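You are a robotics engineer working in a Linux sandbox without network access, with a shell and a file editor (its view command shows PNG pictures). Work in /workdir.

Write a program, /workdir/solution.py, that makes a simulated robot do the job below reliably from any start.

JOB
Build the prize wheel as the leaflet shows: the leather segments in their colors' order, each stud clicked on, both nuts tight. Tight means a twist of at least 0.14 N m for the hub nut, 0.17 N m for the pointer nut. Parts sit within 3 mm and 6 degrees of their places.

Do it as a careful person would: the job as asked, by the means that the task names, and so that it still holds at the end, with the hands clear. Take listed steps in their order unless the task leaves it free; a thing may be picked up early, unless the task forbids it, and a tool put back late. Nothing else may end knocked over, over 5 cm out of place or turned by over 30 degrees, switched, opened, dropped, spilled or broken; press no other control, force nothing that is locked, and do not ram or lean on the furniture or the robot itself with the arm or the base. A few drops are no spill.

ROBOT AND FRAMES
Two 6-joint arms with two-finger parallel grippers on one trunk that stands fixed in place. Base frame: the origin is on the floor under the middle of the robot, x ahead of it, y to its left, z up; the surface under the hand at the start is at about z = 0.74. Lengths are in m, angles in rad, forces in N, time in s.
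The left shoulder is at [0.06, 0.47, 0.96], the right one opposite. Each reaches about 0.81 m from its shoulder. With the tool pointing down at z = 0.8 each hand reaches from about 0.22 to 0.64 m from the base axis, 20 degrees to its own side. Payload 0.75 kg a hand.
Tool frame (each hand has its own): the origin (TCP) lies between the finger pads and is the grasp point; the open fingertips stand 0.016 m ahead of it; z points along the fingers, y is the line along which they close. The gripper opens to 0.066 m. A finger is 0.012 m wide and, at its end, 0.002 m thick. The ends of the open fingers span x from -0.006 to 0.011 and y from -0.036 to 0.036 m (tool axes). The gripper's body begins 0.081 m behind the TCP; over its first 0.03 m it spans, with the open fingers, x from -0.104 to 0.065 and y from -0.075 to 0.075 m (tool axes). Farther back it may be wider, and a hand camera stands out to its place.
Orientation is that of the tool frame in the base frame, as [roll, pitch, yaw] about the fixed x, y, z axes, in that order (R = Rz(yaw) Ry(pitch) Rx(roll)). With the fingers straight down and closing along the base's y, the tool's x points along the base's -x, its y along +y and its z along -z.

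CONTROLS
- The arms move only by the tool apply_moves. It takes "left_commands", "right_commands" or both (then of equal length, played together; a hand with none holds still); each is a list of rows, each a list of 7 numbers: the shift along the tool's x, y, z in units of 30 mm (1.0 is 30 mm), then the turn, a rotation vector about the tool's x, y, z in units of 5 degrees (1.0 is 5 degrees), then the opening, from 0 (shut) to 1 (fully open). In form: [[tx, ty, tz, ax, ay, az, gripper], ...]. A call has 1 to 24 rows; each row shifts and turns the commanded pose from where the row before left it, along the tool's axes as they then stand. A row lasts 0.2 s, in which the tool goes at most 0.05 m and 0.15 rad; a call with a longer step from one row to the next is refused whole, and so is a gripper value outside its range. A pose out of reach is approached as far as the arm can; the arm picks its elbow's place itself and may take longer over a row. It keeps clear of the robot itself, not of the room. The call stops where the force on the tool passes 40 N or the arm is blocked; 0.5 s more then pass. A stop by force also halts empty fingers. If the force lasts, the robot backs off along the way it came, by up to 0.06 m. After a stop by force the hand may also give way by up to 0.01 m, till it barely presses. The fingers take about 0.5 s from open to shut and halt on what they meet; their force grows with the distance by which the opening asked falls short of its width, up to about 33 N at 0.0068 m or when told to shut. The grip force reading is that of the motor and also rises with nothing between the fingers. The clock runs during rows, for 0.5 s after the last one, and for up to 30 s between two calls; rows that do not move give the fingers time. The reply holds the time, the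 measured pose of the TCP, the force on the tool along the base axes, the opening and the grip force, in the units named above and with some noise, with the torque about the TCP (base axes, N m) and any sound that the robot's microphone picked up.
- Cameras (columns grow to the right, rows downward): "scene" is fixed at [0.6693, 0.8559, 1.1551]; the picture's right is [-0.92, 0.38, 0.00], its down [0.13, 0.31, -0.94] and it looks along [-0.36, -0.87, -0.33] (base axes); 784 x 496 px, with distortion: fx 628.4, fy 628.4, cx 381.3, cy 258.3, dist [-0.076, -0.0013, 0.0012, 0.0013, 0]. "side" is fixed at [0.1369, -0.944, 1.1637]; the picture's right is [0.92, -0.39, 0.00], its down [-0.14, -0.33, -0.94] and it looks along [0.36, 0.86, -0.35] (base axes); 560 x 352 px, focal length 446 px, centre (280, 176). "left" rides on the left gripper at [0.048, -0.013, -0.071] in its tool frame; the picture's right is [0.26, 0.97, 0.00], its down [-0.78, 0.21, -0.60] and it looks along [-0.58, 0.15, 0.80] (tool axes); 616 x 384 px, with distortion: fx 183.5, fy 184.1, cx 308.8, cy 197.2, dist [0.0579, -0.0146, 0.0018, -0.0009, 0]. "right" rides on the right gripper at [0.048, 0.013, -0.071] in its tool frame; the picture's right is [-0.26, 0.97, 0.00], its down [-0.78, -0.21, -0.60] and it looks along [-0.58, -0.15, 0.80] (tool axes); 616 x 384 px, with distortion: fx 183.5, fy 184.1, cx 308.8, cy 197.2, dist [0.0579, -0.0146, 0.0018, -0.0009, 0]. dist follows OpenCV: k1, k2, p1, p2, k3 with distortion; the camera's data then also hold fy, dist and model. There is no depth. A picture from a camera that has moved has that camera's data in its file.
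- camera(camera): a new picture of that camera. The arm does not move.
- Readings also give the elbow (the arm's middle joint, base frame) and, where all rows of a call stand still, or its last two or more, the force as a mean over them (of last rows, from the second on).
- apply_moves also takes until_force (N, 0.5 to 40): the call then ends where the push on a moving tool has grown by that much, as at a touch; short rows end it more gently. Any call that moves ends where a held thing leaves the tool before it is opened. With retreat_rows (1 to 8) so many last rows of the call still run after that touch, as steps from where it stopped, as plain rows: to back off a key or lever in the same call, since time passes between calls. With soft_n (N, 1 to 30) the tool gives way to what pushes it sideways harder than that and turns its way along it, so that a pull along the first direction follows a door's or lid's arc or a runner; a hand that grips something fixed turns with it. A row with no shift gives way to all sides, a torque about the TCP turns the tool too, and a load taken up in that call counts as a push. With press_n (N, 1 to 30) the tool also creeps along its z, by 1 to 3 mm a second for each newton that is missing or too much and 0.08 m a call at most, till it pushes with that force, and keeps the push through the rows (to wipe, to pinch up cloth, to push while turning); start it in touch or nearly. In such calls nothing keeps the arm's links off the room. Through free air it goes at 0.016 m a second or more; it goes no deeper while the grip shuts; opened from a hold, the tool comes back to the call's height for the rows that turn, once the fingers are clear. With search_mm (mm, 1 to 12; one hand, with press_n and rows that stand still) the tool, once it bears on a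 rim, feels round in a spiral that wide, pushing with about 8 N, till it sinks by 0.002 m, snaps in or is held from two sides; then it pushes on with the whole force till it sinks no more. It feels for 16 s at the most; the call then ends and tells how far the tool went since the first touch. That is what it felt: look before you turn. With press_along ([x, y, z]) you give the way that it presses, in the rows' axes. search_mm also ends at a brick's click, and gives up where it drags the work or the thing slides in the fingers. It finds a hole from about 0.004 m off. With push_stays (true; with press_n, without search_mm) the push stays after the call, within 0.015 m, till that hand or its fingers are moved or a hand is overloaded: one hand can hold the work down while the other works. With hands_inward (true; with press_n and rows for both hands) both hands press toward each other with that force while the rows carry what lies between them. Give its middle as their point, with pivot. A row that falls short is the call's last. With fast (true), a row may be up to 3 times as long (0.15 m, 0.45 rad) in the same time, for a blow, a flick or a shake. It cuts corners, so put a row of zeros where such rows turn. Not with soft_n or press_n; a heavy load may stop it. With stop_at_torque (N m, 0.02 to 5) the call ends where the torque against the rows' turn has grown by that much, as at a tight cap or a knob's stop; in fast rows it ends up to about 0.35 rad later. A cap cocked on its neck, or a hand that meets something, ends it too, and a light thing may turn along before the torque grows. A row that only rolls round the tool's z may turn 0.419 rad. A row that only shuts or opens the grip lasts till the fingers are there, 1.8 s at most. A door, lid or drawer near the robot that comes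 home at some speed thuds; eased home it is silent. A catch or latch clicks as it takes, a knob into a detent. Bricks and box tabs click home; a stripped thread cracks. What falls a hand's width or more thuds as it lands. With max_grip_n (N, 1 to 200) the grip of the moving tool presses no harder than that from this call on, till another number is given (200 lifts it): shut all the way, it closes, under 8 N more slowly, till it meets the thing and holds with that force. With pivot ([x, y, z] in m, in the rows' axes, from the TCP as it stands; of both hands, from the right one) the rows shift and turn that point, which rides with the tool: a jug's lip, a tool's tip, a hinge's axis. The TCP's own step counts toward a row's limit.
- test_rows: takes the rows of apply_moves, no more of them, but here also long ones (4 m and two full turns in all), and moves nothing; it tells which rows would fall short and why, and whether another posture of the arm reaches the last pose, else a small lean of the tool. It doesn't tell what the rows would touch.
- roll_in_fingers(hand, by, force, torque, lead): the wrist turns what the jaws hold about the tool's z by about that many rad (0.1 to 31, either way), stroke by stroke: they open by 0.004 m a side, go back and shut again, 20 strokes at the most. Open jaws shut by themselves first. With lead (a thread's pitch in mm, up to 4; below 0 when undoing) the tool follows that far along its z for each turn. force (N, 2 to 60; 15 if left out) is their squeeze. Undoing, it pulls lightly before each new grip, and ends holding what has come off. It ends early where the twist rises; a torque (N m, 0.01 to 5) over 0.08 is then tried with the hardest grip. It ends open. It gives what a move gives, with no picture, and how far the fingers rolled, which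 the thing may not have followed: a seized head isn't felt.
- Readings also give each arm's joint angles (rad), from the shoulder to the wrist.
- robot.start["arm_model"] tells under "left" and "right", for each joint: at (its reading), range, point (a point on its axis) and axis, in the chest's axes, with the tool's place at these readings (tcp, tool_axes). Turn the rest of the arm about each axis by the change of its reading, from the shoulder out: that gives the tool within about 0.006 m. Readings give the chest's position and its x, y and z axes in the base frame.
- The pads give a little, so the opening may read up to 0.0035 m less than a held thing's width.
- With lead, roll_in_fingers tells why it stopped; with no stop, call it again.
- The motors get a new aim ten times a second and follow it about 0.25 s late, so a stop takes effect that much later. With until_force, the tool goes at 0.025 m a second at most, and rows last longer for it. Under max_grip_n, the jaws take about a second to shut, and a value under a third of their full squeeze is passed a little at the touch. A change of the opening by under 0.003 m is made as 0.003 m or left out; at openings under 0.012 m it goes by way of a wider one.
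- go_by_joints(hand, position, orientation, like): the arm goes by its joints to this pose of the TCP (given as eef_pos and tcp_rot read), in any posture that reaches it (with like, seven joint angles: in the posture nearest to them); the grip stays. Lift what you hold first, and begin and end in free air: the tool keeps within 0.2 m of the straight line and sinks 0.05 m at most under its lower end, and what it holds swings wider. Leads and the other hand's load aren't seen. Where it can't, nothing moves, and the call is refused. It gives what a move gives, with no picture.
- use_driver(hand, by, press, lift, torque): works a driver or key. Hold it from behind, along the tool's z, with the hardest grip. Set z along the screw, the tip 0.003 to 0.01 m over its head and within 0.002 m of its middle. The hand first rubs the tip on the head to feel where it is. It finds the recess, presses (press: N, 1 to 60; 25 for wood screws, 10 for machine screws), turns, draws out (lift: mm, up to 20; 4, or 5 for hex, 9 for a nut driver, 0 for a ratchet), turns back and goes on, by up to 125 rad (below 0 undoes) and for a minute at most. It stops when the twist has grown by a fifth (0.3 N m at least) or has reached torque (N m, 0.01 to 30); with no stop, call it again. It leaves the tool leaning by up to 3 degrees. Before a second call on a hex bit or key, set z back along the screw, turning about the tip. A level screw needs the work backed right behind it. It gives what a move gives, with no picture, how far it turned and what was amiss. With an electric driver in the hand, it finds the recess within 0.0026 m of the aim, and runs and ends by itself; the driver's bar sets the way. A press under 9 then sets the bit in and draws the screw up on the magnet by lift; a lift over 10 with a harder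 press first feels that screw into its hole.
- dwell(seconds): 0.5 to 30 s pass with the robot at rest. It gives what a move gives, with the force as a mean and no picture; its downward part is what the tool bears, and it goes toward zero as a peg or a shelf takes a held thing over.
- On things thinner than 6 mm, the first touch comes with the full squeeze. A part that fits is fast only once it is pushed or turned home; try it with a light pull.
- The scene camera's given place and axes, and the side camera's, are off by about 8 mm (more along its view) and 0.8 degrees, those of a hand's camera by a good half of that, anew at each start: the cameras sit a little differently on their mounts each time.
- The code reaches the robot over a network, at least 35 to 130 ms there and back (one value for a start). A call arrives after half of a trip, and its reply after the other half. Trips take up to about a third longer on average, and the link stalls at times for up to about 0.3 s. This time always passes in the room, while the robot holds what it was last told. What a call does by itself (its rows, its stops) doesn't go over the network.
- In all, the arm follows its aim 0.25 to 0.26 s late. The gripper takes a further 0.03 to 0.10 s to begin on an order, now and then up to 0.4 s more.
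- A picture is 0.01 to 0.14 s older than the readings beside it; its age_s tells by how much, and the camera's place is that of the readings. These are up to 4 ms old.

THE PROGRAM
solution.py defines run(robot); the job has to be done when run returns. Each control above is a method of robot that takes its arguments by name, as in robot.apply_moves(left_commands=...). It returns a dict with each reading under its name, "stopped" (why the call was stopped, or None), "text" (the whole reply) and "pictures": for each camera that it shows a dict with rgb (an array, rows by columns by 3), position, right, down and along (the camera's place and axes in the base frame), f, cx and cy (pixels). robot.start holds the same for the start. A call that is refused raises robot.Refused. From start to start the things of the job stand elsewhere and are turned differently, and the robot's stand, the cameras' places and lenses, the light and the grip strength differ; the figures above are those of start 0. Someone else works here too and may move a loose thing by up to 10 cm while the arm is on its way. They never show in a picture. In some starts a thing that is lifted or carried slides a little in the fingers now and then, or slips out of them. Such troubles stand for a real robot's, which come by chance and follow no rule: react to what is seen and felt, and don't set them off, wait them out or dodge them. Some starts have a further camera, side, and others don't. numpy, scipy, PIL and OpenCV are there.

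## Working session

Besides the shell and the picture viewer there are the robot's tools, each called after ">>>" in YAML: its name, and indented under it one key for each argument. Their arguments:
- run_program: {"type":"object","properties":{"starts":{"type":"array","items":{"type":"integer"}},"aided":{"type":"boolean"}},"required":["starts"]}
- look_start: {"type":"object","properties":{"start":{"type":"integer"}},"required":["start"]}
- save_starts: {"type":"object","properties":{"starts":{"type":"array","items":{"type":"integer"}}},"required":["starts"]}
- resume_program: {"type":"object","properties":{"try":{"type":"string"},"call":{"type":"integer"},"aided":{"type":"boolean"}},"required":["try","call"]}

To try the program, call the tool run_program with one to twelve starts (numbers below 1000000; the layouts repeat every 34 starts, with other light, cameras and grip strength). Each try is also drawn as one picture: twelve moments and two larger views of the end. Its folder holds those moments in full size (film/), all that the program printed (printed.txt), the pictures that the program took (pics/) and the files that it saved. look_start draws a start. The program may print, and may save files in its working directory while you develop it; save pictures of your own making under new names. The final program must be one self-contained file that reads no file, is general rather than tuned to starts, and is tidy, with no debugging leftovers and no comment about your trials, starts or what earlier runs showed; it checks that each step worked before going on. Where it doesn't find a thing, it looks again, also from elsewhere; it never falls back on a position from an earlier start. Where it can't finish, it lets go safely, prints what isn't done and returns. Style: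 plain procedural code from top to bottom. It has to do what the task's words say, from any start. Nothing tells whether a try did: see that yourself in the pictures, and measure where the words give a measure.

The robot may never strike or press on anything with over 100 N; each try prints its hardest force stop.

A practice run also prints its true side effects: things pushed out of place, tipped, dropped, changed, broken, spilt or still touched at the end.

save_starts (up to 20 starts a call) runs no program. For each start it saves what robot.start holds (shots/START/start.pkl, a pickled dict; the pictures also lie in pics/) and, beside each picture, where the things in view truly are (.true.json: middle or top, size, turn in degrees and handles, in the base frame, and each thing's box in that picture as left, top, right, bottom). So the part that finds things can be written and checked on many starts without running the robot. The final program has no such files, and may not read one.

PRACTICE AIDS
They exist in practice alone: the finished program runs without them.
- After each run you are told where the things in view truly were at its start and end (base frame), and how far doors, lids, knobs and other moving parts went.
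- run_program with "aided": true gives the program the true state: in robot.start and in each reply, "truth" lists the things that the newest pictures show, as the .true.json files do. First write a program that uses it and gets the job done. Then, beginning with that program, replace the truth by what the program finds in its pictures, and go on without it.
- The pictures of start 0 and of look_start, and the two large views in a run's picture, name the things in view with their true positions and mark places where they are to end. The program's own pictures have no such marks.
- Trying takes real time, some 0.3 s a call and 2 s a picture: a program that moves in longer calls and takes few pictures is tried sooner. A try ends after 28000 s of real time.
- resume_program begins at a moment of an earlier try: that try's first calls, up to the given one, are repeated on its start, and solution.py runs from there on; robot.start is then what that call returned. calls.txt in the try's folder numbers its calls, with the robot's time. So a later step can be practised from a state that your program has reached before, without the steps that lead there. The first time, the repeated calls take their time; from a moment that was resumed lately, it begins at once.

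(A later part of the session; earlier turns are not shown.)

```bash
cd /workdir && cat src/c_edges.py src/d_search.py
```

```text
# ---------------------------------------------------------------- fitting shapes to pictures

def make_view(hand, picture):
    """A picture without its distortion, with the arm's state when it was taken."""
    lens = np.array([[picture['f'], 0, picture['cx']], [0, picture.get('fy', picture['f']), picture['cy']], [0, 0, 1]])
    maps = cv2.initUndistortRectifyMap(lens, np.asarray(picture.get('dist', np.zeros(5)), float), None, lens,
                                       picture['rgb'].shape[1::-1], cv2.CV_32FC1)
    rgb = cv2.remap(picture['rgb'].astype(np.float32), *maps, cv2.INTER_CUBIC, borderMode=cv2.BORDER_REPLICATE)
    inside = cv2.remap(np.ones(rgb.shape[:2], np.uint8), *maps, cv2.INTER_NEAREST)
    tool = inverse(hand.shoulder) @ camera_reading(picture) @ inverse(hand.mount)
    return Record(hand=hand, joints=joints_for(hand.side, tool), opening=hand.opening, lens=lens,
                  rgb=cv2.GaussianBlur(rgb, (0, 0), 0.5), inside=cv2.erode(inside, np.ones((5, 5)), borderValue=0) > 0,
                  colours=None)


def enter(view):
    """Puts the arm of the estimate where it was for a view."""
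    set_joints(view.hand, view.joints)
    view.hand.opening = view.opening


def project(view, points):
    """The pixels of points that are given in the camera's axes."""
    return (points / np.maximum(points[..., 2:], 1e-3)) @ view.lens[:2].T


def finger_frames(tool, opening):
    return [tool @ pose(side * opening / 2 * Y, np.diag([1, side, 1])) for side in (1, -1)]


def blockers(view, skip=()):
    """The fingers and all known things, as shapes and frames in the camera's axes."""
    to_camera = inverse(place(view.hand.camera))
    found = [(FINGER, frame) for frame in finger_frames(inverse(view.hand.camera.local), view.opening)]
    return found + [(thing.shape, to_camera @ place(thing)) for thing in world.things.values() if thing not in skip]


def near_rays(eye, rays, ball):
    along = np.clip(rays @ (ball.middle - eye) / np.square(rays).sum(1), 0, 1)
    return norm(eye + along[:, None] * rays - ball.middle) < ball.radius + 3 * MM


def hidden(points, bodies, margin):
    """Which points the bodies, grown by a margin, hide from the camera."""
    result = np.zeros(len(points), bool)
    for shape, frame in bodies:
        eye, rays = -frame[:3, 3] @ frame[:3, :3], points @ frame[:3, :3]
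        if not near_rays(eye, rays, shape).any():
            continue
        for hull in shape.hulls:
            near = near_rays(eye, rays, hull)
            slope = rays[near] @ hull.planes[:, :3].T + 1e-12
            reach = (margin - hull.planes[:, 3] - hull.planes[:, :3] @ eye) / slope
            result[near] |= np.where(slope < 0, reach, 0).max(1) < np.where(slope > 0, reach, 1).min(1).clip(max=0.995)
    return result


def visible_edges(view, shape, frame, others):
    """Points along the edges of a shape that the view shows, and the edges' directions."""
    eye = -frame[:3, 3] @ frame[:3, :3]
    facing = np.einsum('ej,ekj->ek', eye - shape.ends[:, 0], shape.normals) > 0
    ends = shape.ends[(facing[:, 0] != facing[:, 1]) | (facing[:, 0] & shape.sharp)]
    span = ends[:, 1] - ends[:, 0]
    lengths = norm(np.cross(span, ends[:, 0] - eye)) / norm(ends - eye).prod(1) * view.lens[0, 0]
    totals = np.cumsum(lengths)
    stations = np.arange(0.5, totals[-1], max(1.5, totals[-1] / 600))
    edge = np.searchsorted(totals, stations)
    points = ends[edge, 1] - span[edge] * ((totals[edge] - stations) / lengths[edge])[:, None]
    seen = carry(frame, points)
    column, row = np.clip(project(view, seen).round(), 0, np.array(view.inside.shape[::-1]) - 1).astype(int).T
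    keep = view.inside[row, column] & (seen[:, 2] > 0.02)
    own = ~hidden(seen, [(shape, frame)], -0.15 * MM)
    keep &= own
    keep[keep] = ~hidden(seen[keep], others, 0.0)
    return points[keep], span[edge][keep], keep.sum() / max(own.sum(), 1)


def find_edges(view, pixels, across, reach):
    """How far along `across` the picture has an edge near each pixel, and how strong it is."""
    steps = np.arange(-reach - 1, reach + 1.01, 0.5)
    line = pixels[:, None] + steps[:, None] * across[:, None]
    along = (across @ [[0, 1], [-1, 0]])[:, None]
    profile = sum(cv2.remap(view.rgb, (line + shift * along).astype(np.float32), None, cv2.INTER_CUBIC,
                            borderMode=cv2.BORDER_REPLICATE) for shift in (-0.8, 0, 0.8)) / 3
    slope = norm(profile[:, 2:] - profile[:, :-2])
    before, here, after = slope[:, :-2], slope[:, 1:-1], slope[:, 2:]
    merit = ((here >= before) & (here > after)) * np.minimum(here, 40) * np.exp(-1.5 * (steps[2:-2] / reach) ** 2)
    best = np.arange(len(pixels)), merit.argmax(1)
    bend = np.minimum(before[best] - 2 * here[best] + after[best], -1e-6)
    offset = np.clip(0.25 * (before[best] - after[best]) / bend, -0.5, 0.5)
    return steps[2:-2][best[1]] + offset, here[best] * (merit[best] > 0)


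def edge_rows(view, frame, points, spans):
    """The pixels of edge points, the directions across the edges, and how far nudges move them that way."""
    seen = carry(frame, points)
    pixels = project(view, seen)
    tangents = project(view, carry(frame, points + 1e-3 * spans)) - pixels
    across = tangents @ [[0, 1], [-1, 0]] / (norm(tangents)[:, None] + 1e-12)
    pull = (across @ view.lens[:2] - (across * pixels).sum(1)[:, None] * Z) / seen[:, 2:] @ frame[:3, :3]
    return pixels, across, np.c_[pull, np.cross(points, pull)]


def fit_shape(view, shape, frame, expected, doubt, others, reaches):
    """Moves a shape, given in the camera's axes, onto the picture's edges; doubt is expected's covariance."""
    stiffness = np.linalg.inv(doubt + 1e-12 * np.eye(6))
    for reach in reaches:
        points, spans, shown = visible_edges(view, shape, frame, others)
        if len(points) < 10:
            return None
        pixels, across, rows = edge_rows(view, frame, points, spans)
        offsets, strengths = find_edges(view, pixels, across, reach)
        step = np.zeros(6)
        for _ in range(4):
            weights = np.minimum(strengths / 20, 1) ** 2 / (1 + ((offsets - rows @ step) / (0.35 * reach)) ** 2)
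            weights *= 1 / (0.3 * reach) ** 2 / (3 + len(points) / 40)
            step = np.linalg.solve(rows.T @ (rows * weights[:, None]) + stiffness,
                                   rows.T @ (weights * offsets) + stiffness @ gap(frame, expected))
        frame, offsets = nudge(frame, step), offsets - rows @ step
    packed = np.linalg.qr(np.c_[rows, offsets] * np.sqrt(weights)[:, None], mode='r')[:6]
    score = np.mean(np.minimum(strengths / 12, 1) / (1 + (offsets / 0.8) ** 4))
    return Record(frame=frame, rows=packed[:, :6], misses=packed[:, 6], score=score, shown=shown, count=len(points))


def absorb(view, thing, sighting):
    """Lets the filter learn from a fitted shape, unless it contradicts what is known."""
    camera = view.hand.camera
    expected = inverse(place(camera)) @ place(thing)
    period = 2 * np.pi / thing.shape.symmetry if thing.shape.symmetry else 1e-3
    turn = pose(rotation=spin(round(heading((inverse(sighting.frame) @ expected)[:, 0]) / period) * period * Z))
    rows = sighting.rows @ adjoint(turn) @ relative_sway(thing, camera)
    misses = sighting.misses - sighting.rows @ adjoint(turn) @ gap(sighting.frame @ turn, expected)
    surprise = misses @ np.linalg.solve(rows @ world.covariance @ rows.T + np.eye(6), misses)
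    if surprise < 60:
        correct(rows, misses)
    return surprise < 60


def track(view, thing):
    """Fits a known thing where it is expected. Tells whether the view bears it out, or None if it can't tell."""
    riders = [other for other in world.things.values() if other.parent is thing and thing.kind == 'disc']
    shape = thing.shape
    if riders:
        shape = solid([hull.points / MM for hull in shape.hulls]
                      + [carry(rider.local, rider.shape.points) / MM for rider in riders])
    expected = inverse(place(view.hand.camera)) @ place(thing)
    rows = relative_sway(thing, view.hand.camera)
    doubt = rows @ world.covariance @ rows.T
    others = blockers(view, [thing] + riders)
    points, spans, shown = visible_edges(view, shape, expected, others)
    if len(points) < 15 or shown < 0.3 and len(points) < 80:
        return None
    sizes, axes = np.linalg.eigh(doubt)
    root = axes * np.sqrt(sizes.clip(0))
    effects = edge_rows(view, expected, points, spans)[2] @ root
    ways = np.linalg.svd(effects, full_matrices=False)[2]
    moves = np.percentile(abs(effects @ ways.T), 90, axis=0)
    reaches = [reach for reach in (9, 6, 4) if reach < 2.5 * norm(moves)] + [3, 2, 1.5]
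    starts = [nudge(expected, root @ way * side * pixels / move) for pixels in (7, 14, 21, 28) for side in (1, -1)
              for way, move in zip(ways[:3], moves) if pixels < 2.2 * move]
    best = None
    for start in [expected] + starts[:12]:
        fit = fit_shape(view, shape, start, expected, doubt, others, reaches)
        if fit and (best is None or fit.score > best.score):
            best = fit
        if best and best.score > 0.85:
            break
    thing.score = best.score if best else 0.0
    return bool(thing.score > (0.45 if riders or thing.kind == 'stud' else 0.55) and absorb(view, thing, best))


# ---------------------------------------------------------------- finding parts by their colour

# Brightness, red over green and green over blue, as logarithms relative to the mat: mean and Cholesky factor.
COLOURS = {
    'mat': ((-0.01, 0.00, 0.00), (0.097, -0.001, 0.015, 0.001, -0.001, 0.015)),
    'wood': ((0.03, 0.29, 0.48), (0.171, -0.032, 0.035, -0.047, 0.049, 0.054)),
    'slate': ((-0.57, -0.04, 0.04), (0.362, 0.035, 0.033, 0.023, -0.001, 0.021)),
    'brown': ((-0.51, 0.39, 0.41), (0.318, -0.008, 0.070, -0.002, 0.106, 0.058)),
    'silver': ((-0.01, 0.09, 0.07), (0.482, -0.006, 0.068, 0.028, 0.027, 0.033)),
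    'orange': ((-0.33, 0.73, 0.57), (0.383, -0.065, 0.113, -0.042, 0.174, 0.087)),
    'red': ((-0.72, 1.09, 0.12), (0.390, -0.131, 0.205, 0.019, 0.021, 0.036)),
    'green': ((-0.64, -0.38, 0.45), (0.387, 0.083, 0.103, -0.031, -0.071, 0.041)),
    'black': ((-1.10, 0.14, 0.08), (0.442, 0.003, 0.045, 0.027, 0.021, 0.036)),
    'yellow': ((-0.38, 0.35, 1.22), (0.294, -0.013, 0.045, -0.130, 0.110, 0.220)),
    'blue': ((-0.53, -0.23, -0.34), (0.341, 0.064, 0.088, 0.043, 0.066, 0.034)),
    'cream': ((0.16, 0.17, 0.28), (0.311, -0.008, 0.036, -0.001, 0.017, 0.025)),
}


def tones_of(view):
    return np.log(cv2.GaussianBlur(view.rgb, (0, 0), 0.6).clip(0) + 8) @ np.float32(
        [[1 / 3, 1, 0], [1 / 3, -1, 1], [1 / 3, 0, -1]])


def mat_tone(tones, rough):
    """The mat's colour among some pixels, of which the darker ones show shadows or the plinth."""
    alike = tones[(abs(tones - rough) < [0.5, 0.05, 0.05]).all(-1)]
    if len(alike) < 1500:
        return rough
    return np.median(alike[alike[:, 0] > np.percentile(alike[:, 0], 80) - 0.2], 0)


def learn_cast(views):
    """Learns how the mat looks to a camera from the middle of the work area."""
    tones, grid = [], np.dstack(np.meshgrid(np.arange(330, 580, 3), np.arange(-250, 250, 3), [MAT / MM])) * MM
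    for view in views:
        enter(view)
        seen = carry(inverse(place(view.hand.camera)), grid)
        pixels = project(view, seen).astype(np.float32)
        shown = cv2.remap(open_pixels(view, blockers(view), 9), pixels, None, cv2.INTER_NEAREST) > 0
        tones.append(cv2.remap(tones_of(view), pixels, None, cv2.INTER_NEAREST)[shown & (seen[..., 2] > 0.02)])
    tones = np.vstack(tones)
    views[0].hand.mat_tone = mat_tone(tones, np.median(tones[tones[:, 0] > np.median(tones[:, 0])], 0))


def colour_map(view):
    """The name of each pixel's colour."""
    if view.colours is None:
        tones = tones_of(view)
        tones -= mat_tone(tones[view.inside], view.hand.mat_tone)
        glaring, unclipped = view.rgb[..., 0] > 245, tones.copy()
        unclipped[glaring, 0] = 0.2
        unclipped[glaring, 1] = np.maximum(tones[glaring, 1], 0.6 * tones[glaring, 2])
        costs = []
        for mean, spread in COLOURS.values():
            factor = np.zeros((3, 3), np.float32)
            factor[np.tril_indices(3)] = spread
            scaled = (np.array([tones, unclipped]) - np.float32(mean)) @ np.linalg.inv(factor).T
            costs.append(np.einsum('hijk,hijk->hij', scaled, scaled).min(0) / 2 + np.log(factor.diagonal()).sum())
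        view.colours = np.argmin(costs, 0).astype(np.uint8)
    return view.colours


def paint(view, shape, frame, canvas, corner=(0, 0)):
    """Fills a shape's silhouette into a part of the picture."""
    for hull in shape.hulls:
        seen = carry(frame, hull.points)
        if seen[:, 2].max() > 0.01:
            pixels = (project(view, seen) - corner).clip(-8000, 8000)
            cv2.fillConvexPoly(canvas, cv2.convexHull((pixels * 4).astype(np.int32)), 1, cv2.LINE_8, 2)
    return canvas


def spot(view, pixels, height):
    """Where the rays of pixels meet a level plane, and how deep in the picture that is."""
    camera = place(view.hand.camera)
    rays = (pixels - view.lens[:2, 2]) / view.lens.diagonal()[:2] @ camera[:3, :2].T + camera[:3, 2]
    depth = (height - camera[2, 3]) / np.minimum(rays[..., 2], -1e-3)
    return camera[:3, 3] + depth[..., None] * rays, depth


def pixel_grid(view):
    return np.dstack(np.indices(view.inside.shape, np.float32)[::-1])


def disk(size):
    return cv2.getStructuringElement(cv2.MORPH_ELLIPSE, (size, size))


def open_pixels(view, bodies, margin):
    """The mask of the pixels that none of the bodies covers."""
    taken = (~view.inside).astype(np.uint8)
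    for body in bodies:
        paint(view, *body, taken)
    return 1 - cv2.dilate(taken, disk(margin))


def on_mat(points, margin=0.0):
    """Whether points lie over the mat, at least a margin inside its edge."""
    return (abs(carry(inverse(place(world.things['mat'])), points)[..., :2]) < MAT_SIZE / 2 - margin).all(-1)


def floor_height(point):
    return MAT if 'mat' not in world.things or on_mat(point) else TABLE


def in_work_area(points):
    """Leaves out the floor beyond the table and the leaflet."""
    inside = (points[..., 0] > 0.17) & (points[..., 0] < 0.82) & (abs(points[..., 1]) < 0.78)
    if 'mat' in world.things:
        offset = points - place(world.things['mat'])[:3, 3]
        inside &= (offset[..., 0] < MAT_SIZE[0] / 2 + 0.015) | (abs(offset[..., 1]) > 0.25)
        inside &= (offset[..., 0] > -MAT_SIZE[0] / 2 - 0.05) & (abs(offset[..., 1]) < 0.58)
    return inside


def stances(kind, tumbled):
    """The ways in which a part may rest, as rotations."""
    symmetry = SHAPES[kind].symmetry
    yaws = np.arange(0, 360 / symmetry, 15) * DEG if symmetry else [0]
    found = [spin(yaw * Z) for yaw in yaws]
    if tumbled and kind in ('bush', 'post', 'hub nut'):
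        found += [spin(yaw * Z) @ spin(90 * DEG * Y) for yaw in np.arange(0, 360, 22.5) * DEG]
    if tumbled and kind == 'hub nut':
        found.append(spin(np.pi * X))
    return found


def rested(shape, rotation, point):
    """The pose of a shape that lies with its middle over a point."""
    position = point - rotation @ shape.middle
    position[2] = floor_height(point) - (shape.points @ rotation[2]).min()
    return pose(position, rotation)


def resting_doubt(shape, frame, shift=0.03, turn=0.4):
    """The covariance of a part's pose that its resting on the mat or the table leaves."""
    outline = carry(frame, shape.points)
    if 'mat' not in world.things:
        height, tilt = 5 * MM, 0.03
    elif on_mat(carry(frame, shape.middle), 6 * MM) or not on_mat(outline, -4 * MM).any():
        height, tilt = 0.3 * MM, 0.003
    else:
        height, tilt = 6 * MM, 0.15
    if abs(wrap(lean(frame), 90 * DEG)) > 5 * DEG:
        tilt = 0.15
    axes = adjoint(inverse(frame) @ pose(carry(frame, shape.middle)))
    return axes @ np.diag(np.square([shift, shift, height, tilt, tilt, turn])) @ axes.T


def cover_blob(view, shape, rotation, point, blob, free, corner):
    """Slides a shape's silhouette onto a patch of colour. Gives how well they agree, and the pose."""
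    to_camera = inverse(place(view.hand.camera))
    for _ in range(4):
        frame = rested(shape, rotation, point)
        full = paint(view, shape, to_camera @ frame, np.zeros_like(blob), corner)
        size = 2 * int(2 + 0.15 * np.sqrt(np.count_nonzero(full))) + 1
        near = cv2.dilate(full, np.ones((size, size))) & blob
        own, other = cv2.moments(full & free), cv2.moments(near)
        if min(own['m00'], other['m00']) < 12:
            return 0.0, frame
        centres = np.array([[m['m10'] / m['m00'], m['m01'] / m['m00']] for m in (own, other)]) + corner
        point = point + np.diff(spot(view, centres, carry(frame, shape.middle)[2])[0], axis=0)[0]
    shared = np.count_nonzero(full & near)
    return shared / (own['m00'] + other['m00'] - shared), frame


def patch_of(view, colour, scale, radius):
    """The mask of a colour, with the holes filled that a bore or a gleam leaves in a part of that radius."""
    blob = (colour_map(view) == list(COLOURS).index(colour)).astype(np.uint8)
    blob = cv2.morphologyEx(cv2.morphologyEx(blob, cv2.MORPH_OPEN, np.ones((2, 2))), cv2.MORPH_CLOSE, disk(5))
    holes = cv2.connectedComponents(1 - blob, connectivity=4)[1]
    return blob | (np.bincount(holes.ravel(), scale.ravel() ** -2.0)[holes] < 0.6 * radius ** 2)


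def search(view, kind, colour, skip=(), tumbled=False, around=None):
    """The sightings of a kind of part that the view holds, apart from things that are known."""
    shape, camera = SHAPES[kind], place(view.hand.camera)
    others = blockers(view, list(skip) + [world.things.get('mat')])
    free = open_pixels(view, others, 3)
    ground, depth = spot(view, pixel_grid(view), MAT + shape.height / 2)
    scale, girth = view.lens[0, 0] / depth, np.ptp(shape.points, axis=0)[:2].min()
    blob = patch_of(view, colour, scale, shape.radius) & free
    thickness = cv2.distanceTransform(blob, cv2.DIST_L2, 5) / scale
    cores = in_work_area(ground) & (norm(ground - camera[:3, 3]) < 1.7 * (camera[2, 3] - MAT))
    cores &= (thickness == cv2.dilate(thickness, disk(7))) & (thickness < 1.5 * shape.radius)
    if around is not None:
        cores &= norm(ground[..., :2] - around[0][:2]) < around[1]
    found = []
    for _ in range(8):
        row, column = np.unravel_index((thickness * cores).argmax(), cores.shape)
        if not cores[row, column] or thickness[row, column] < 0.25 * girth:
            break
        cores &= norm(ground - ground[row, column]) > shape.radius
        span = int(3 * shape.radius * scale[row, column])
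        corner = np.maximum([column - span, row - span], 0)
        window = np.s_[corner[1]:row + span, corner[0]:column + span]
        covers = [cover_blob(view, shape, rotation, ground[row, column], blob[window], free[window], corner)
                  for rotation in stances(kind, tumbled)]
        covers = [(overlap - 0.2 * (lean(frame) > 0.1), frame) for overlap, frame in covers if overlap > 0.45]
        reaches = [r for r in (12, 9, 6, 4) if r < 0.3 * shape.radius * scale[row, column]] + [3, 2, 2, 1.5]
        fits = []
        for overlap, frame in sorted(covers, key=lambda cover: -cover[0])[:4]:
            start, rows = inverse(camera) @ frame, adjoint(inverse(frame)) @ sway(view.hand.camera)
            doubt = resting_doubt(shape, frame) + rows @ world.covariance @ rows.T
            fit = fit_shape(view, shape, start, start, doubt, others, reaches)
            if fit and fit.shown > 0.4 and fit.score > 0.5:
                fit.view, fit.rest, fit.point = view, frame, carry(camera @ fit.frame, shape.middle)
                fit.merit = fit.score + 0.5 * overlap + 0.2 * fit.shown
                fits.append(fit)
        found += sorted(fits, key=lambda fit: -fit.merit)[:1]
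    return found
```

```bash
cd /workdir && cat src/d_tiny.py src/e_survey.py
```

```text
# ---------------------------------------------------------------- finding small shiny parts by their outline

# The radius and the height (mm) of the circle that each of them shows from above.
CIRCLES = {'pointer nut': (12.2, 13.5), 'stud': (7.8, 7.5)}
ALL_STANCES = [spin(yaw * Z) @ spin(tilt * DEG * Y) for tilt in (0, 30, 60, 90, 110, 130, 155, 180)
               for yaw in np.linspace(0, 2 * np.pi, max(1, round(18 * np.sin(tilt * DEG))), endpoint=False)]


def edge_field(rgb):
    """A complex number for each pixel: near one in size at a clear edge, with twice the edge's angle."""
    tones = np.log(rgb.clip(0) + 16)
    slopes = (cv2.Sobel(tones, cv2.CV_32F, 1, 0) + 1j * cv2.Sobel(tones, cv2.CV_32F, 0, 1)) / 8
    return np.square(slopes).sum(2) / (np.square(abs(slopes)).sum(2) + 0.027 ** 2)


def round_spots(views, kind, skip):
    """The places at which the views, seen from above, agree on a circle like that of a part; the best first."""
    radius, height = CIRCLES[kind]
    corner = np.array([0.2, -0.7])
    grid = np.dstack(np.meshgrid(corner[0] + np.arange(580) * MM, corner[1] + np.arange(1400) * MM, [0], indexing='ij'))
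    floors = np.where(on_mat(grid, -1 * MM), MAT, TABLE)
    steps = np.arange(-int(radius) - 4, int(radius) + 5)
    offsets = np.add.outer(1j * steps, steps)
    ring = np.exp(-0.5 * np.square((abs(offsets) - radius) / 1.1))
    kernel = ring / ring.sum() * np.exp(2j * np.angle(offsets))
    totals, weights = np.zeros((2, *floors.shape), np.float32)
    for view in views:
        enter(view)
        camera = place(view.hand.camera)
        free, reach = open_pixels(view, blockers(view, [*skip, world.things['mat']]), 5), camera[2, 3] - MAT
        first, last = ((camera[:2, 3] + np.array([[-reach], [reach]]) - corner) / MM).clip(0).astype(int)
        window = np.s_[first[0]:last[0], first[1]:last[1]]
        for floor in np.unique(floors[window]):
            points = grid[window] + (floor + height * MM) * Z
            seen = carry(inverse(camera), points)
            pixels = project(view, seen).astype(np.float32)
            shown = cv2.remap(free, pixels, None, cv2.INTER_NEAREST) * (seen[..., 2] > 0.02)
            field = edge_field(cv2.remap(view.rgb, pixels, None, cv2.INTER_CUBIC)) * shown
            fit = cv2.filter2D(field.real, -1, kernel.real) + cv2.filter2D(field.imag, -1, kernel.imag)
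            weight = shown * (floors[window] == floor) * (1 - (norm((points - camera[:3, 3])[..., :2]) / reach) ** 2)
            totals[window] += weight.clip(0) * cv2.dilate(fit, disk(3))
            weights[window] += weight.clip(0)
    for hand in world.hands.values():
        recall(hand)
    merit = totals / (weights + 0.4) * in_work_area(grid)
    peaks = (merit == cv2.dilate(merit, disk(2 * int(radius) + 5))) & (merit > 0.2)
    log('spots', kind, np.sort(merit[peaks])[::-1][:8].round(2))
    return list((grid[peaks] + (floors[peaks, None] + height * MM) * Z)[np.argsort(-merit[peaks])])


def match_stance(views, shape, point, skip):
    """The pose in which a part near a point best explains some close views, and how well it does."""
    steps = np.arange(-10, 11) * MM
    shifts = np.dstack(np.meshgrid(steps, steps, [0]))
    floors = {floor_height(point + 0.015 * spin(k * Z)[:, 0]) for k in range(6)}
    frames = [raised(rested(shape, rotation, point), floor - floor_height(point))
              for rotation in ALL_STANCES for floor in floors]
    totals = np.zeros((len(frames), *shifts.shape[:2]))
    for view in views:
        enter(view)
        to_camera, others = inverse(place(view.hand.camera)), blockers(view, skip)
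        field, tones = edge_field(view.rgb) * view.inside, np.log(view.rgb.clip(0).mean(2) + 16)
        moves = project(view, carry(to_camera, point + shifts)) - project(view, carry(to_camera, point))
        girth = np.pi * shape.width * view.lens[0, 0] / carry(to_camera, point)[2] / 1.5

        def sample(image, pixels):
            cells = np.clip((pixels + moves[:, :, None]).round().astype(int), 0, np.array(image.shape[::-1]) - 1)
            return image[cells[..., 1], cells[..., 0]]

        for frame, total in zip(to_camera @ frames, totals):
            points, spans, _ = visible_edges(view, shape, frame, others)
            pixels, across, _ = edge_rows(view, frame, points, spans)
            merit = ((sample(field, pixels) * (across @ [1, -1j]) ** 2).real - 0.15).sum(2) / girth
            for rim in shape.holes:
                centre = carry(frame, rim.mean(0))
                facing = -centre @ frame[:3, 2] / norm(centre) * (1 if rim[0, 2] > 0 else -1)
                hole, face = (sample(tones, project(view, centre + size * (carry(frame, rim) - centre)))
                              for size in (0.4, 1.7))
                darkness = np.percentile(face, 25, axis=2) - hole.mean(2)
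                merit += np.clip(2 * facing - 0.5, 0, 1) * np.clip(0.6 * darkness - 0.18, -0.3, 0.18)
            total += cv2.dilate(merit, disk(3)) / len(views)
    totals += np.interp([lean(frame) / DEG for frame in frames], (0, 30, 60, 90), (0.12, -0.1, -0.1, 0))[:, None, None]
    D.match = totals, frames
    best = np.unravel_index(totals.argmax(), totals.shape)
    return pose(shifts[best[1:]]) @ frames[best[0]], totals[best]


CELL = 4 * MM
SEGMENTS = ('blue', 'cream', 'red', 'green', 'black', 'yellow')
STUDS = tuple(f'stud {number}' for number in range(1, 7))
PARTS = {'plinth': ('plinth', 'slate'), 'disc': ('disc', 'brown'), **{name: ('segment', name) for name in SEGMENTS},
         'cover': ('cover', 'silver'), 'bush': ('bush', 'silver'), 'arrow': ('arrow', 'orange'),
         'post': ('post', 'brown'), 'hub nut': ('hub nut', 'black'), 'pointer nut': ('pointer nut', None),
         **{name: ('stud', None) for name in STUDS}}


def find_camera_mount(views):
    """Learns how a camera sits on its gripper from the fingers in its pictures."""
    view = Record(**vars(views[0]))
    view.rgb = np.percentile([other.rgb for other in views], 75, axis=0).astype(np.float32)
    camera, sides = view.hand.camera, finger_frames(np.eye(4), view.opening)
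    blades = solid([carry(side, BLADE * MM) / MM for side in sides])
    blades.sharp[:] = False
    for reaches in ((24, 18, 12, 9, 6, 4), (4, 3, 2, 1.5)):
        tool = inverse(camera.local)
        rows = relative_sway(view.hand.wobble, camera)
        roots = [(solid([KNUCKLE * [1.1, 1, 1], FINGER_ROOT]), tool @ side) for side in sides]
        if reaches[0] > 4:
            fit = Record(frame=tool)
        fit = fit_shape(view, blades, fit.frame, tool, rows @ world.covariance @ rows.T, roots, reaches)
    if fit.score > 0.6:
        correct(0.5 * fit.rows @ rows, 0.5 * (fit.misses - fit.rows @ gap(fit.frame, tool)))
    return fit.score


def find_mat(views):
    """Enters the mat where its outline holds the most of its own colour and the least of the table's."""
    corner, votes = np.array([0, -0.8]), np.zeros((250, 400), np.float32)
    for view in views:
        enter(view)
        ground = spot(view, pixel_grid(view), MAT)[0]
        near = view.inside & in_work_area(ground) & (norm(ground - place(view.hand.camera)[:3, 3]) < 0.45)
        for colour, vote in ((0, 1), (1, -1)):
            shown = cv2.erode((colour_map(view) == colour).astype(np.uint8), disk(3)) > 0
            cells = ((ground[shown & near, :2] - corner) / CELL).astype(int)
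            votes[cells[:, 0], cells[:, 1]] += vote
    choices = []
    for yaw in range(-15, 16):
        turn = cv2.getRotationMatrix2D((200, 125), yaw, 1)
        square_on = cv2.warpAffine(votes.clip(-1, 1), turn, (400, 250), flags=cv2.WARP_INVERSE_MAP)
        _, merit, _, centre = cv2.minMaxLoc(cv2.blur(square_on, (MAT_SIZE[::-1] / CELL).astype(int) | 1))
        choices.append((merit, pose([*((turn @ [*centre, 1])[::-1] + 0.5) * CELL + corner, TABLE], spin(yaw * DEG * Z))))
    merit, frame = max(choices, key=lambda choice: choice[0])
    if merit < 0.2:
        raise Trouble('the mat is not to be seen')
    mat = put_thing('mat', 'mat', frame, np.diag(np.square([6 * MM, 6 * MM, 0.1 * MM, 1e-4, 1e-4, 0.012])))
    for view in views:
        enter(view)
        seen = track(view, mat)
        log('mat', merit, frame[:2, 3], heading(frame[:3, 0]) / DEG, place(mat)[:2, 3], heading(place(mat)[:3, 0]) / DEG, seen, mat.score)


def find_part(name, views, tumbled=False, around=None):
    """Searches views for a part and enters it where it shows best. Tells whether it was found."""
    kind, colour = PARTS[name]
    skip = [world.things.get(name)]
    found = []
    for view in views:
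        enter(view)
        found += search(view, kind, colour, skip, tumbled, around)
    groups = [sorted((fit for fit in found if norm(fit.point - first.point) < doubt_of_place(first)),
                     key=lambda fit: -fit.merit) for first in found]
    for hand in world.hands.values():
        recall(hand)
    group = max(groups, key=lambda fits: fits[0].merit + 0.1 * (fits[1].merit if fits[1:] else 0), default=None)
    if group is None or group[0].merit < 1.15:
        return False
    thing = put_thing(name, kind, group[0].rest, resting_doubt(SHAPES[kind], group[0].rest))
    for fit in group:
        if fit.merit > max(1.15, group[0].merit - 0.3):
            enter(fit.view)
            absorb(fit.view, thing, fit)
            recall(fit.view.hand)
    return True


def match_part(name, views, point):
    """Enters a small part as close views show it near a point. Tells whether it is there."""
    kind = PARTS[name][0]
    frame, merit = match_stance(views, SHAPES[kind], point, [world.things.get(name)])
    log('match', name, '%.2f lean %.0f' % (merit, lean(frame) / DEG), ((carry(frame, SHAPES[kind].middle) - point) * 1e3).round(1))
    if merit > 0.42:
        thing = put_thing(name, kind, frame, resting_doubt(SHAPES[kind], frame, 2 * MM, 0.15))
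        for view in views:
            enter(view)
            log('  track', track(view, thing), '%.2f' % thing.score)
    recall(views[0].hand)
    return merit > 0.42


def doubt_of_place(fit):
    return 0.012 if 'mat' in world.things else 0.05


def study(views):
    """Works out the arms' errors, the mat and all parts from a round of pictures."""
    for hand in world.hands.values():
        own = [view for view in views if view.hand is hand]
        find_camera_mount(own)
        learn_cast(own)
    large = [name for name, (kind, _) in PARTS.items() if kind not in CIRCLES]
    for name in large:
        find_part(name, views)
    find_mat(views)
    for name in large:
        if find_part(name, views):
            world.things[name].sure = True
    for kind in CIRCLES:
        for name, point in zip([name for name in PARTS if PARTS[name][0] == kind], round_spots(views, kind, [])):
            frame = rested(SHAPES[kind], np.eye(3), point)
            put_thing(name, kind, frame, resting_doubt(SHAPES[kind], frame, 3 * MM))
```

```bash
cd /workdir && cat src/f_motion.py
```

```text
# ---------------------------------------------------------------- moving an arm

FULL_OPENING = 0.066
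TRAVEL_HEIGHT = 0.878
JOINT_STIFFNESS = np.array([43, 265, 227, 10.4, 37, 10.4])
PAD = np.array([3.5, 0, 11]) * MM
SURVEY = ((0.29, 0.1, 0.96, 15), (0.37, 0.06, 0.97, 15), (0.46, 0.14, 0.96, 15), (0.52, 0.27, 0.95, 150),
          (0.56, 0.4, 0.95, 15), (0.45, 0.44, 0.96, 15), (0.31, 0.42, 0.96, 15))


def begin_motion(robot):
    world.robot, world.clicks = robot, 0
    for hand in world.hands.values():
        hand.slack, hand.grip, hand.reply = np.zeros(6), 1.0, robot.start
        hand.command = hand.joints - droop(hand, hand.joints)[0]


def joints_at(hand, tool):
    """The joint readings at which the tool truly has a pose."""
    return joints_for(hand.side, inverse(place(hand.parent)) @ tool, LINKS + hand.errors[6:]) - hand.errors[:6]


def tool_at(hand, joints):
    return place(hand.parent) @ chain(hand.side, joints + hand.errors[:6], LINKS + hand.errors[6:])[0]


def reachable(hand, tool, stretch=0.0):
    joints = joints_at(hand, tool)
    return (joints > JOINT_RANGE[0] - stretch * (np.arange(6) == 2)).all() and (joints < JOINT_RANGE[1]).all()


def levers(hand, joints, point):
    """How fast each joint moves a point of the tool."""
    frame, motions = chain(hand.side, joints)
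    return motions[:3, :6] + np.cross(motions[3:, :6].T, carry(frame, point)).T


def droop(hand, joints):
    """How far the joints sag under the arm's weight, and how far their friction lets them trail."""
    speeds = levers(hand, joints, -0.1 * Z)
    sag = -speeds[2] * [0, 0.04, 0.033, 0, 0, 0]
    return sag, np.array([0.0022 / norm(speeds[:, 0]), -0.026 * speeds[2, 1], 0.008, 0.003, 0.003, 0.0045])


def free_joints(hand):
    """Where the joints come to rest under their present aim if nothing touches the arm."""
    sag, play = droop(hand, hand.joints)
    return hand.command + sag - play * hand.slack


def anchor(hand, share=1.0):
    """Infers from the readings of a free arm where its motors aim."""
    hand.command = hand.command + share * (hand.joints - free_joints(hand))


def recall(hand):
    """Puts the arm of the estimate where the last readings have it."""
    hand.opening = hand.reply[hand.name + '_grip_width']
    set_joints(hand, joints_for(hand.side, inverse(hand.shoulder) @ tool_reading(hand.reply, hand.name)))


def take_reply(hand, reply):
    hand.reply = reply
    recall(hand)
    world.clicks += any(line.startswith('heard') and 'snap' in line for line in reply['text'].splitlines())
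    if 'commanded pose is now the measured one' in reply['text']:
        hand.command, hand.slack = hand.joints, np.zeros(6)


def drive(hand, path, **options):
    """Sends the motors' aim through a list of joint angles. Tells whether a torque that was asked for ended it."""
    rows = []
    for joints in path:
        start, frame = hand.command, chain(hand.side, hand.command)[0]
        whole = gap(frame, chain(hand.side, joints)[0])
        count = int(max(norm(whole[:3]) / 0.04, norm(whole[3:]) / 0.13, abs(joints - start).max() / 0.16)) + 1
        for share in np.arange(1, count + 1) / count:
            before, frame = frame, chain(hand.side, start + share * (joints - start))[0]
            rows.append([*(gap(before, frame) / np.repeat([0.03, 5 * DEG], 3)).tolist(), float(hand.grip)])
        hand.command, hand.slack = joints, np.clip(hand.slack + (joints - start) / droop(hand, joints)[1], -1, 1)
    for first in range(0, len(rows), 24):
        take_reply(hand, world.robot.apply_moves(**{hand.name + '_commands': rows[first:first + 24]}, **options))
        if hand.reply['stopped']:
            anchor(hand, 'commanded pose is now the measured one' not in hand.reply['text'])
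            if 'stop_at_torque' in options and 'limit' not in hand.reply['stopped']:
                return True
            raise Trouble(f'the {hand.name} arm was {hand.reply["stopped"]}')
        if 'out of reach' in hand.reply['text']:
            anchor(hand)
            raise Trouble(f'the {hand.name} arm cannot go where it should')
    return False


def follow(hand, path, force=None, learn=0.5, **options):
    """Moves the joints along a path in spite of sag and friction, bearing on what it touches with a force.

    learn is how far the end of the path may be trusted to lie in free air.
    """
    aims, before, slack = [], free_joints(hand), hand.slack
    for joints in path:
        sag, play = droop(hand, joints)
        if force is not None:
            joints = joints + force @ levers(hand, joints, PAD) / JOINT_STIFFNESS
        slack = np.where(abs(joints - before) > 5e-4, np.sign(joints - before), slack)
        aims.append(joints - sag + play * slack)
        before = joints
    stopped = drive(hand, aims, **options)
    anchor(hand, learn if force is None else 0.0)
    return stopped


def line(hand, start, goal, spacing=0.02):
    """Joint angles along a straight move of the tool."""
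    step = gap(start, goal)
    count = int(max(norm(step[:3]) / spacing, norm(step[3:]) / 0.1)) + 1
    return [joints_at(hand, nudge(start, step * share)) for share in np.arange(1, count + 1) / count]


def glide(hand, goal, spacing=0.02, **options):
    follow(hand, line(hand, place(hand), goal, spacing), **options)


def poise(hand, goal, onward, tolerance, tries=3):
    """Brings a free tool to a goal, each joint coming from the side that suits going on to another pose."""
    joints = joints_at(hand, goal)
    ways = np.where(joints_at(hand, onward) - joints < -1e-3, -1, 1)
    run_up = joints - ways * droop(hand, joints)[1] * [1, 0.5, 1, 1, 1, 1]
    path = line(hand, place(hand), goal)
    for _ in range(tries):
        follow(hand, path + [run_up, run_up, joints], learn=0)
        path, miss = [], carry(place(hand), PAD) - carry(goal, PAD)
        log('poise', (miss * 1e3).round(1))
        if miss[2] > 7 * MM:
            raise Trouble(f'something is in the way of the {hand.name} hand')
        anchor(hand)
        if norm(miss * [1, 1, 0.4]) < tolerance:
            return


def creep(hand, shift):
    """Moves a poised tool on by a short shift, slowly and with no joint turning back."""
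    step = joints_at(hand, pose(shift) @ place(hand)) - hand.joints
    shares = np.linspace(0, 1, int(norm(shift) / 0.004) + 2)[1:]
    follow(hand, free_joints(hand) + np.outer(shares, step), learn=0)


def relax(hand):
    """Takes all push out of the arm, which friction then holds where it is."""
    drive(hand, [hand.joints - droop(hand, hand.joints)[0]])
    hand.slack = np.zeros(6)


def set_grip(hand, opening, squeeze=200):
    """Opens or shuts the fingers on the spot."""
    hand.grip = min(opening / FULL_OPENING, 1.0)
    rows = [[0] * 6 + [float(hand.grip)]]
    take_reply(hand, world.robot.apply_moves(**{hand.name + '_commands': rows}, max_grip_n=squeeze))


def lowest(hand, tool):
    """How far down the gripper and its load reach."""
    points = [carry(tool, GRIPPER_CORNERS)]
    if hand.held:
        points.append(carry(tool @ hand.held.local, hand.held.shape.points))
    return np.vstack(points)[:, 2].min()


def aloft(hand, tool):
    """The pose raised over all parts, and drawn toward the shoulder if it is too far out there."""
    tool = raised(tool, max(0.0, TRAVEL_HEIGHT - lowest(hand, tool)))
    inward = (hand.shoulder - tool)[:3, 3] * [1, 1, 0]
    while joints_at(hand, tool)[2] < JOINT_RANGE[0, 2] - 0.15 and norm(tool[:2, 3] - hand.shoulder[:2, 3]) > 0.3:
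        tool = pose(0.005 * inward) @ tool
    return tool


def sweep(hand, goal):
    """Takes the tool up, over everything and down to a goal."""
    start, end = aloft(hand, place(hand)), aloft(hand, goal)
    path = line(hand, place(hand), start, 0.035)
    twists = joints_at(hand, start)[5], joints_at(hand, end)[5]
    wrists = [carry(frame, -LINKS[2] * Z) for frame in (start, end)]
    count = int(max(norm(wrists[1] - wrists[0]) / 0.07, abs(twists[1] - twists[0]) / 0.25, 2)) + 1
    for share in np.arange(1, count + 1) / count:
        axis = (1 - share) * start[:3, 2] + share * end[:3, 2]
        axes = tool_axes(0, np.arctan2(norm(axis[:2]), -axis[2]), heading(axis))
        joints = joints_at(hand, pose((1 - share) * wrists[0] + share * wrists[1] + LINKS[2] * axes[:, 2], axes))
        joints[5] = (1 - share) * twists[0] + share * twists[1]
        path.append(joints_at(hand, aloft(hand, tool_at(hand, joints))))
    follow(hand, path + path[-1:] + line(hand, end, goal, 0.03), learn=1.0)


def park(hand):
    rest = pose([0.28, -0.5 * hand.side, 0.98], tool_axes(0))
    if norm((place(hand) - rest)[:3, 3]) > 0.05:
        sweep(hand, rest)


def travel(hand, goal):
    """Takes the tool to a goal, with the other arm out of the way."""
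    for other in world.hands.values():
        if other is not hand:
            park(other)
    sweep(hand, goal)


def snap(hand):
    view = make_view(hand, world.robot.camera(camera=hand.name)['pictures'][hand.name])
    enter(view)
    return view


def outward(hand, point):
    return heading(np.asarray(point) - hand.shoulder[:3, 3])


def span(hand, points):
    """The level distance of points from a hand's shoulder."""
    return norm(np.asarray(points)[..., :2] - hand.shoulder[:2, 3])


def nearest_hand(point):
    return min(world.hands.values(), key=lambda hand: span(hand, point))


def survey(twist=0):
    """Pictures of the whole work area from both hands, with the cameras turned by some degrees."""
    views = []
    for hand in world.hands.values():
        hand.grip = 1.0
        for x, y, z, yaw in SURVEY:
            point = np.array([x, -hand.side * y - 0.05, z])
            goals = (pose(point, tool_axes((yaw + twist) * DEG * hand.side, tilt * DEG, outward(hand, point)))
                     for tilt in range(0, 45, 4))
            goal = next((goal for goal in goals if reachable(hand, goal)), None)
            if goal is not None:
                travel(hand, goal)
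                views.append(snap(hand))
    return views
```

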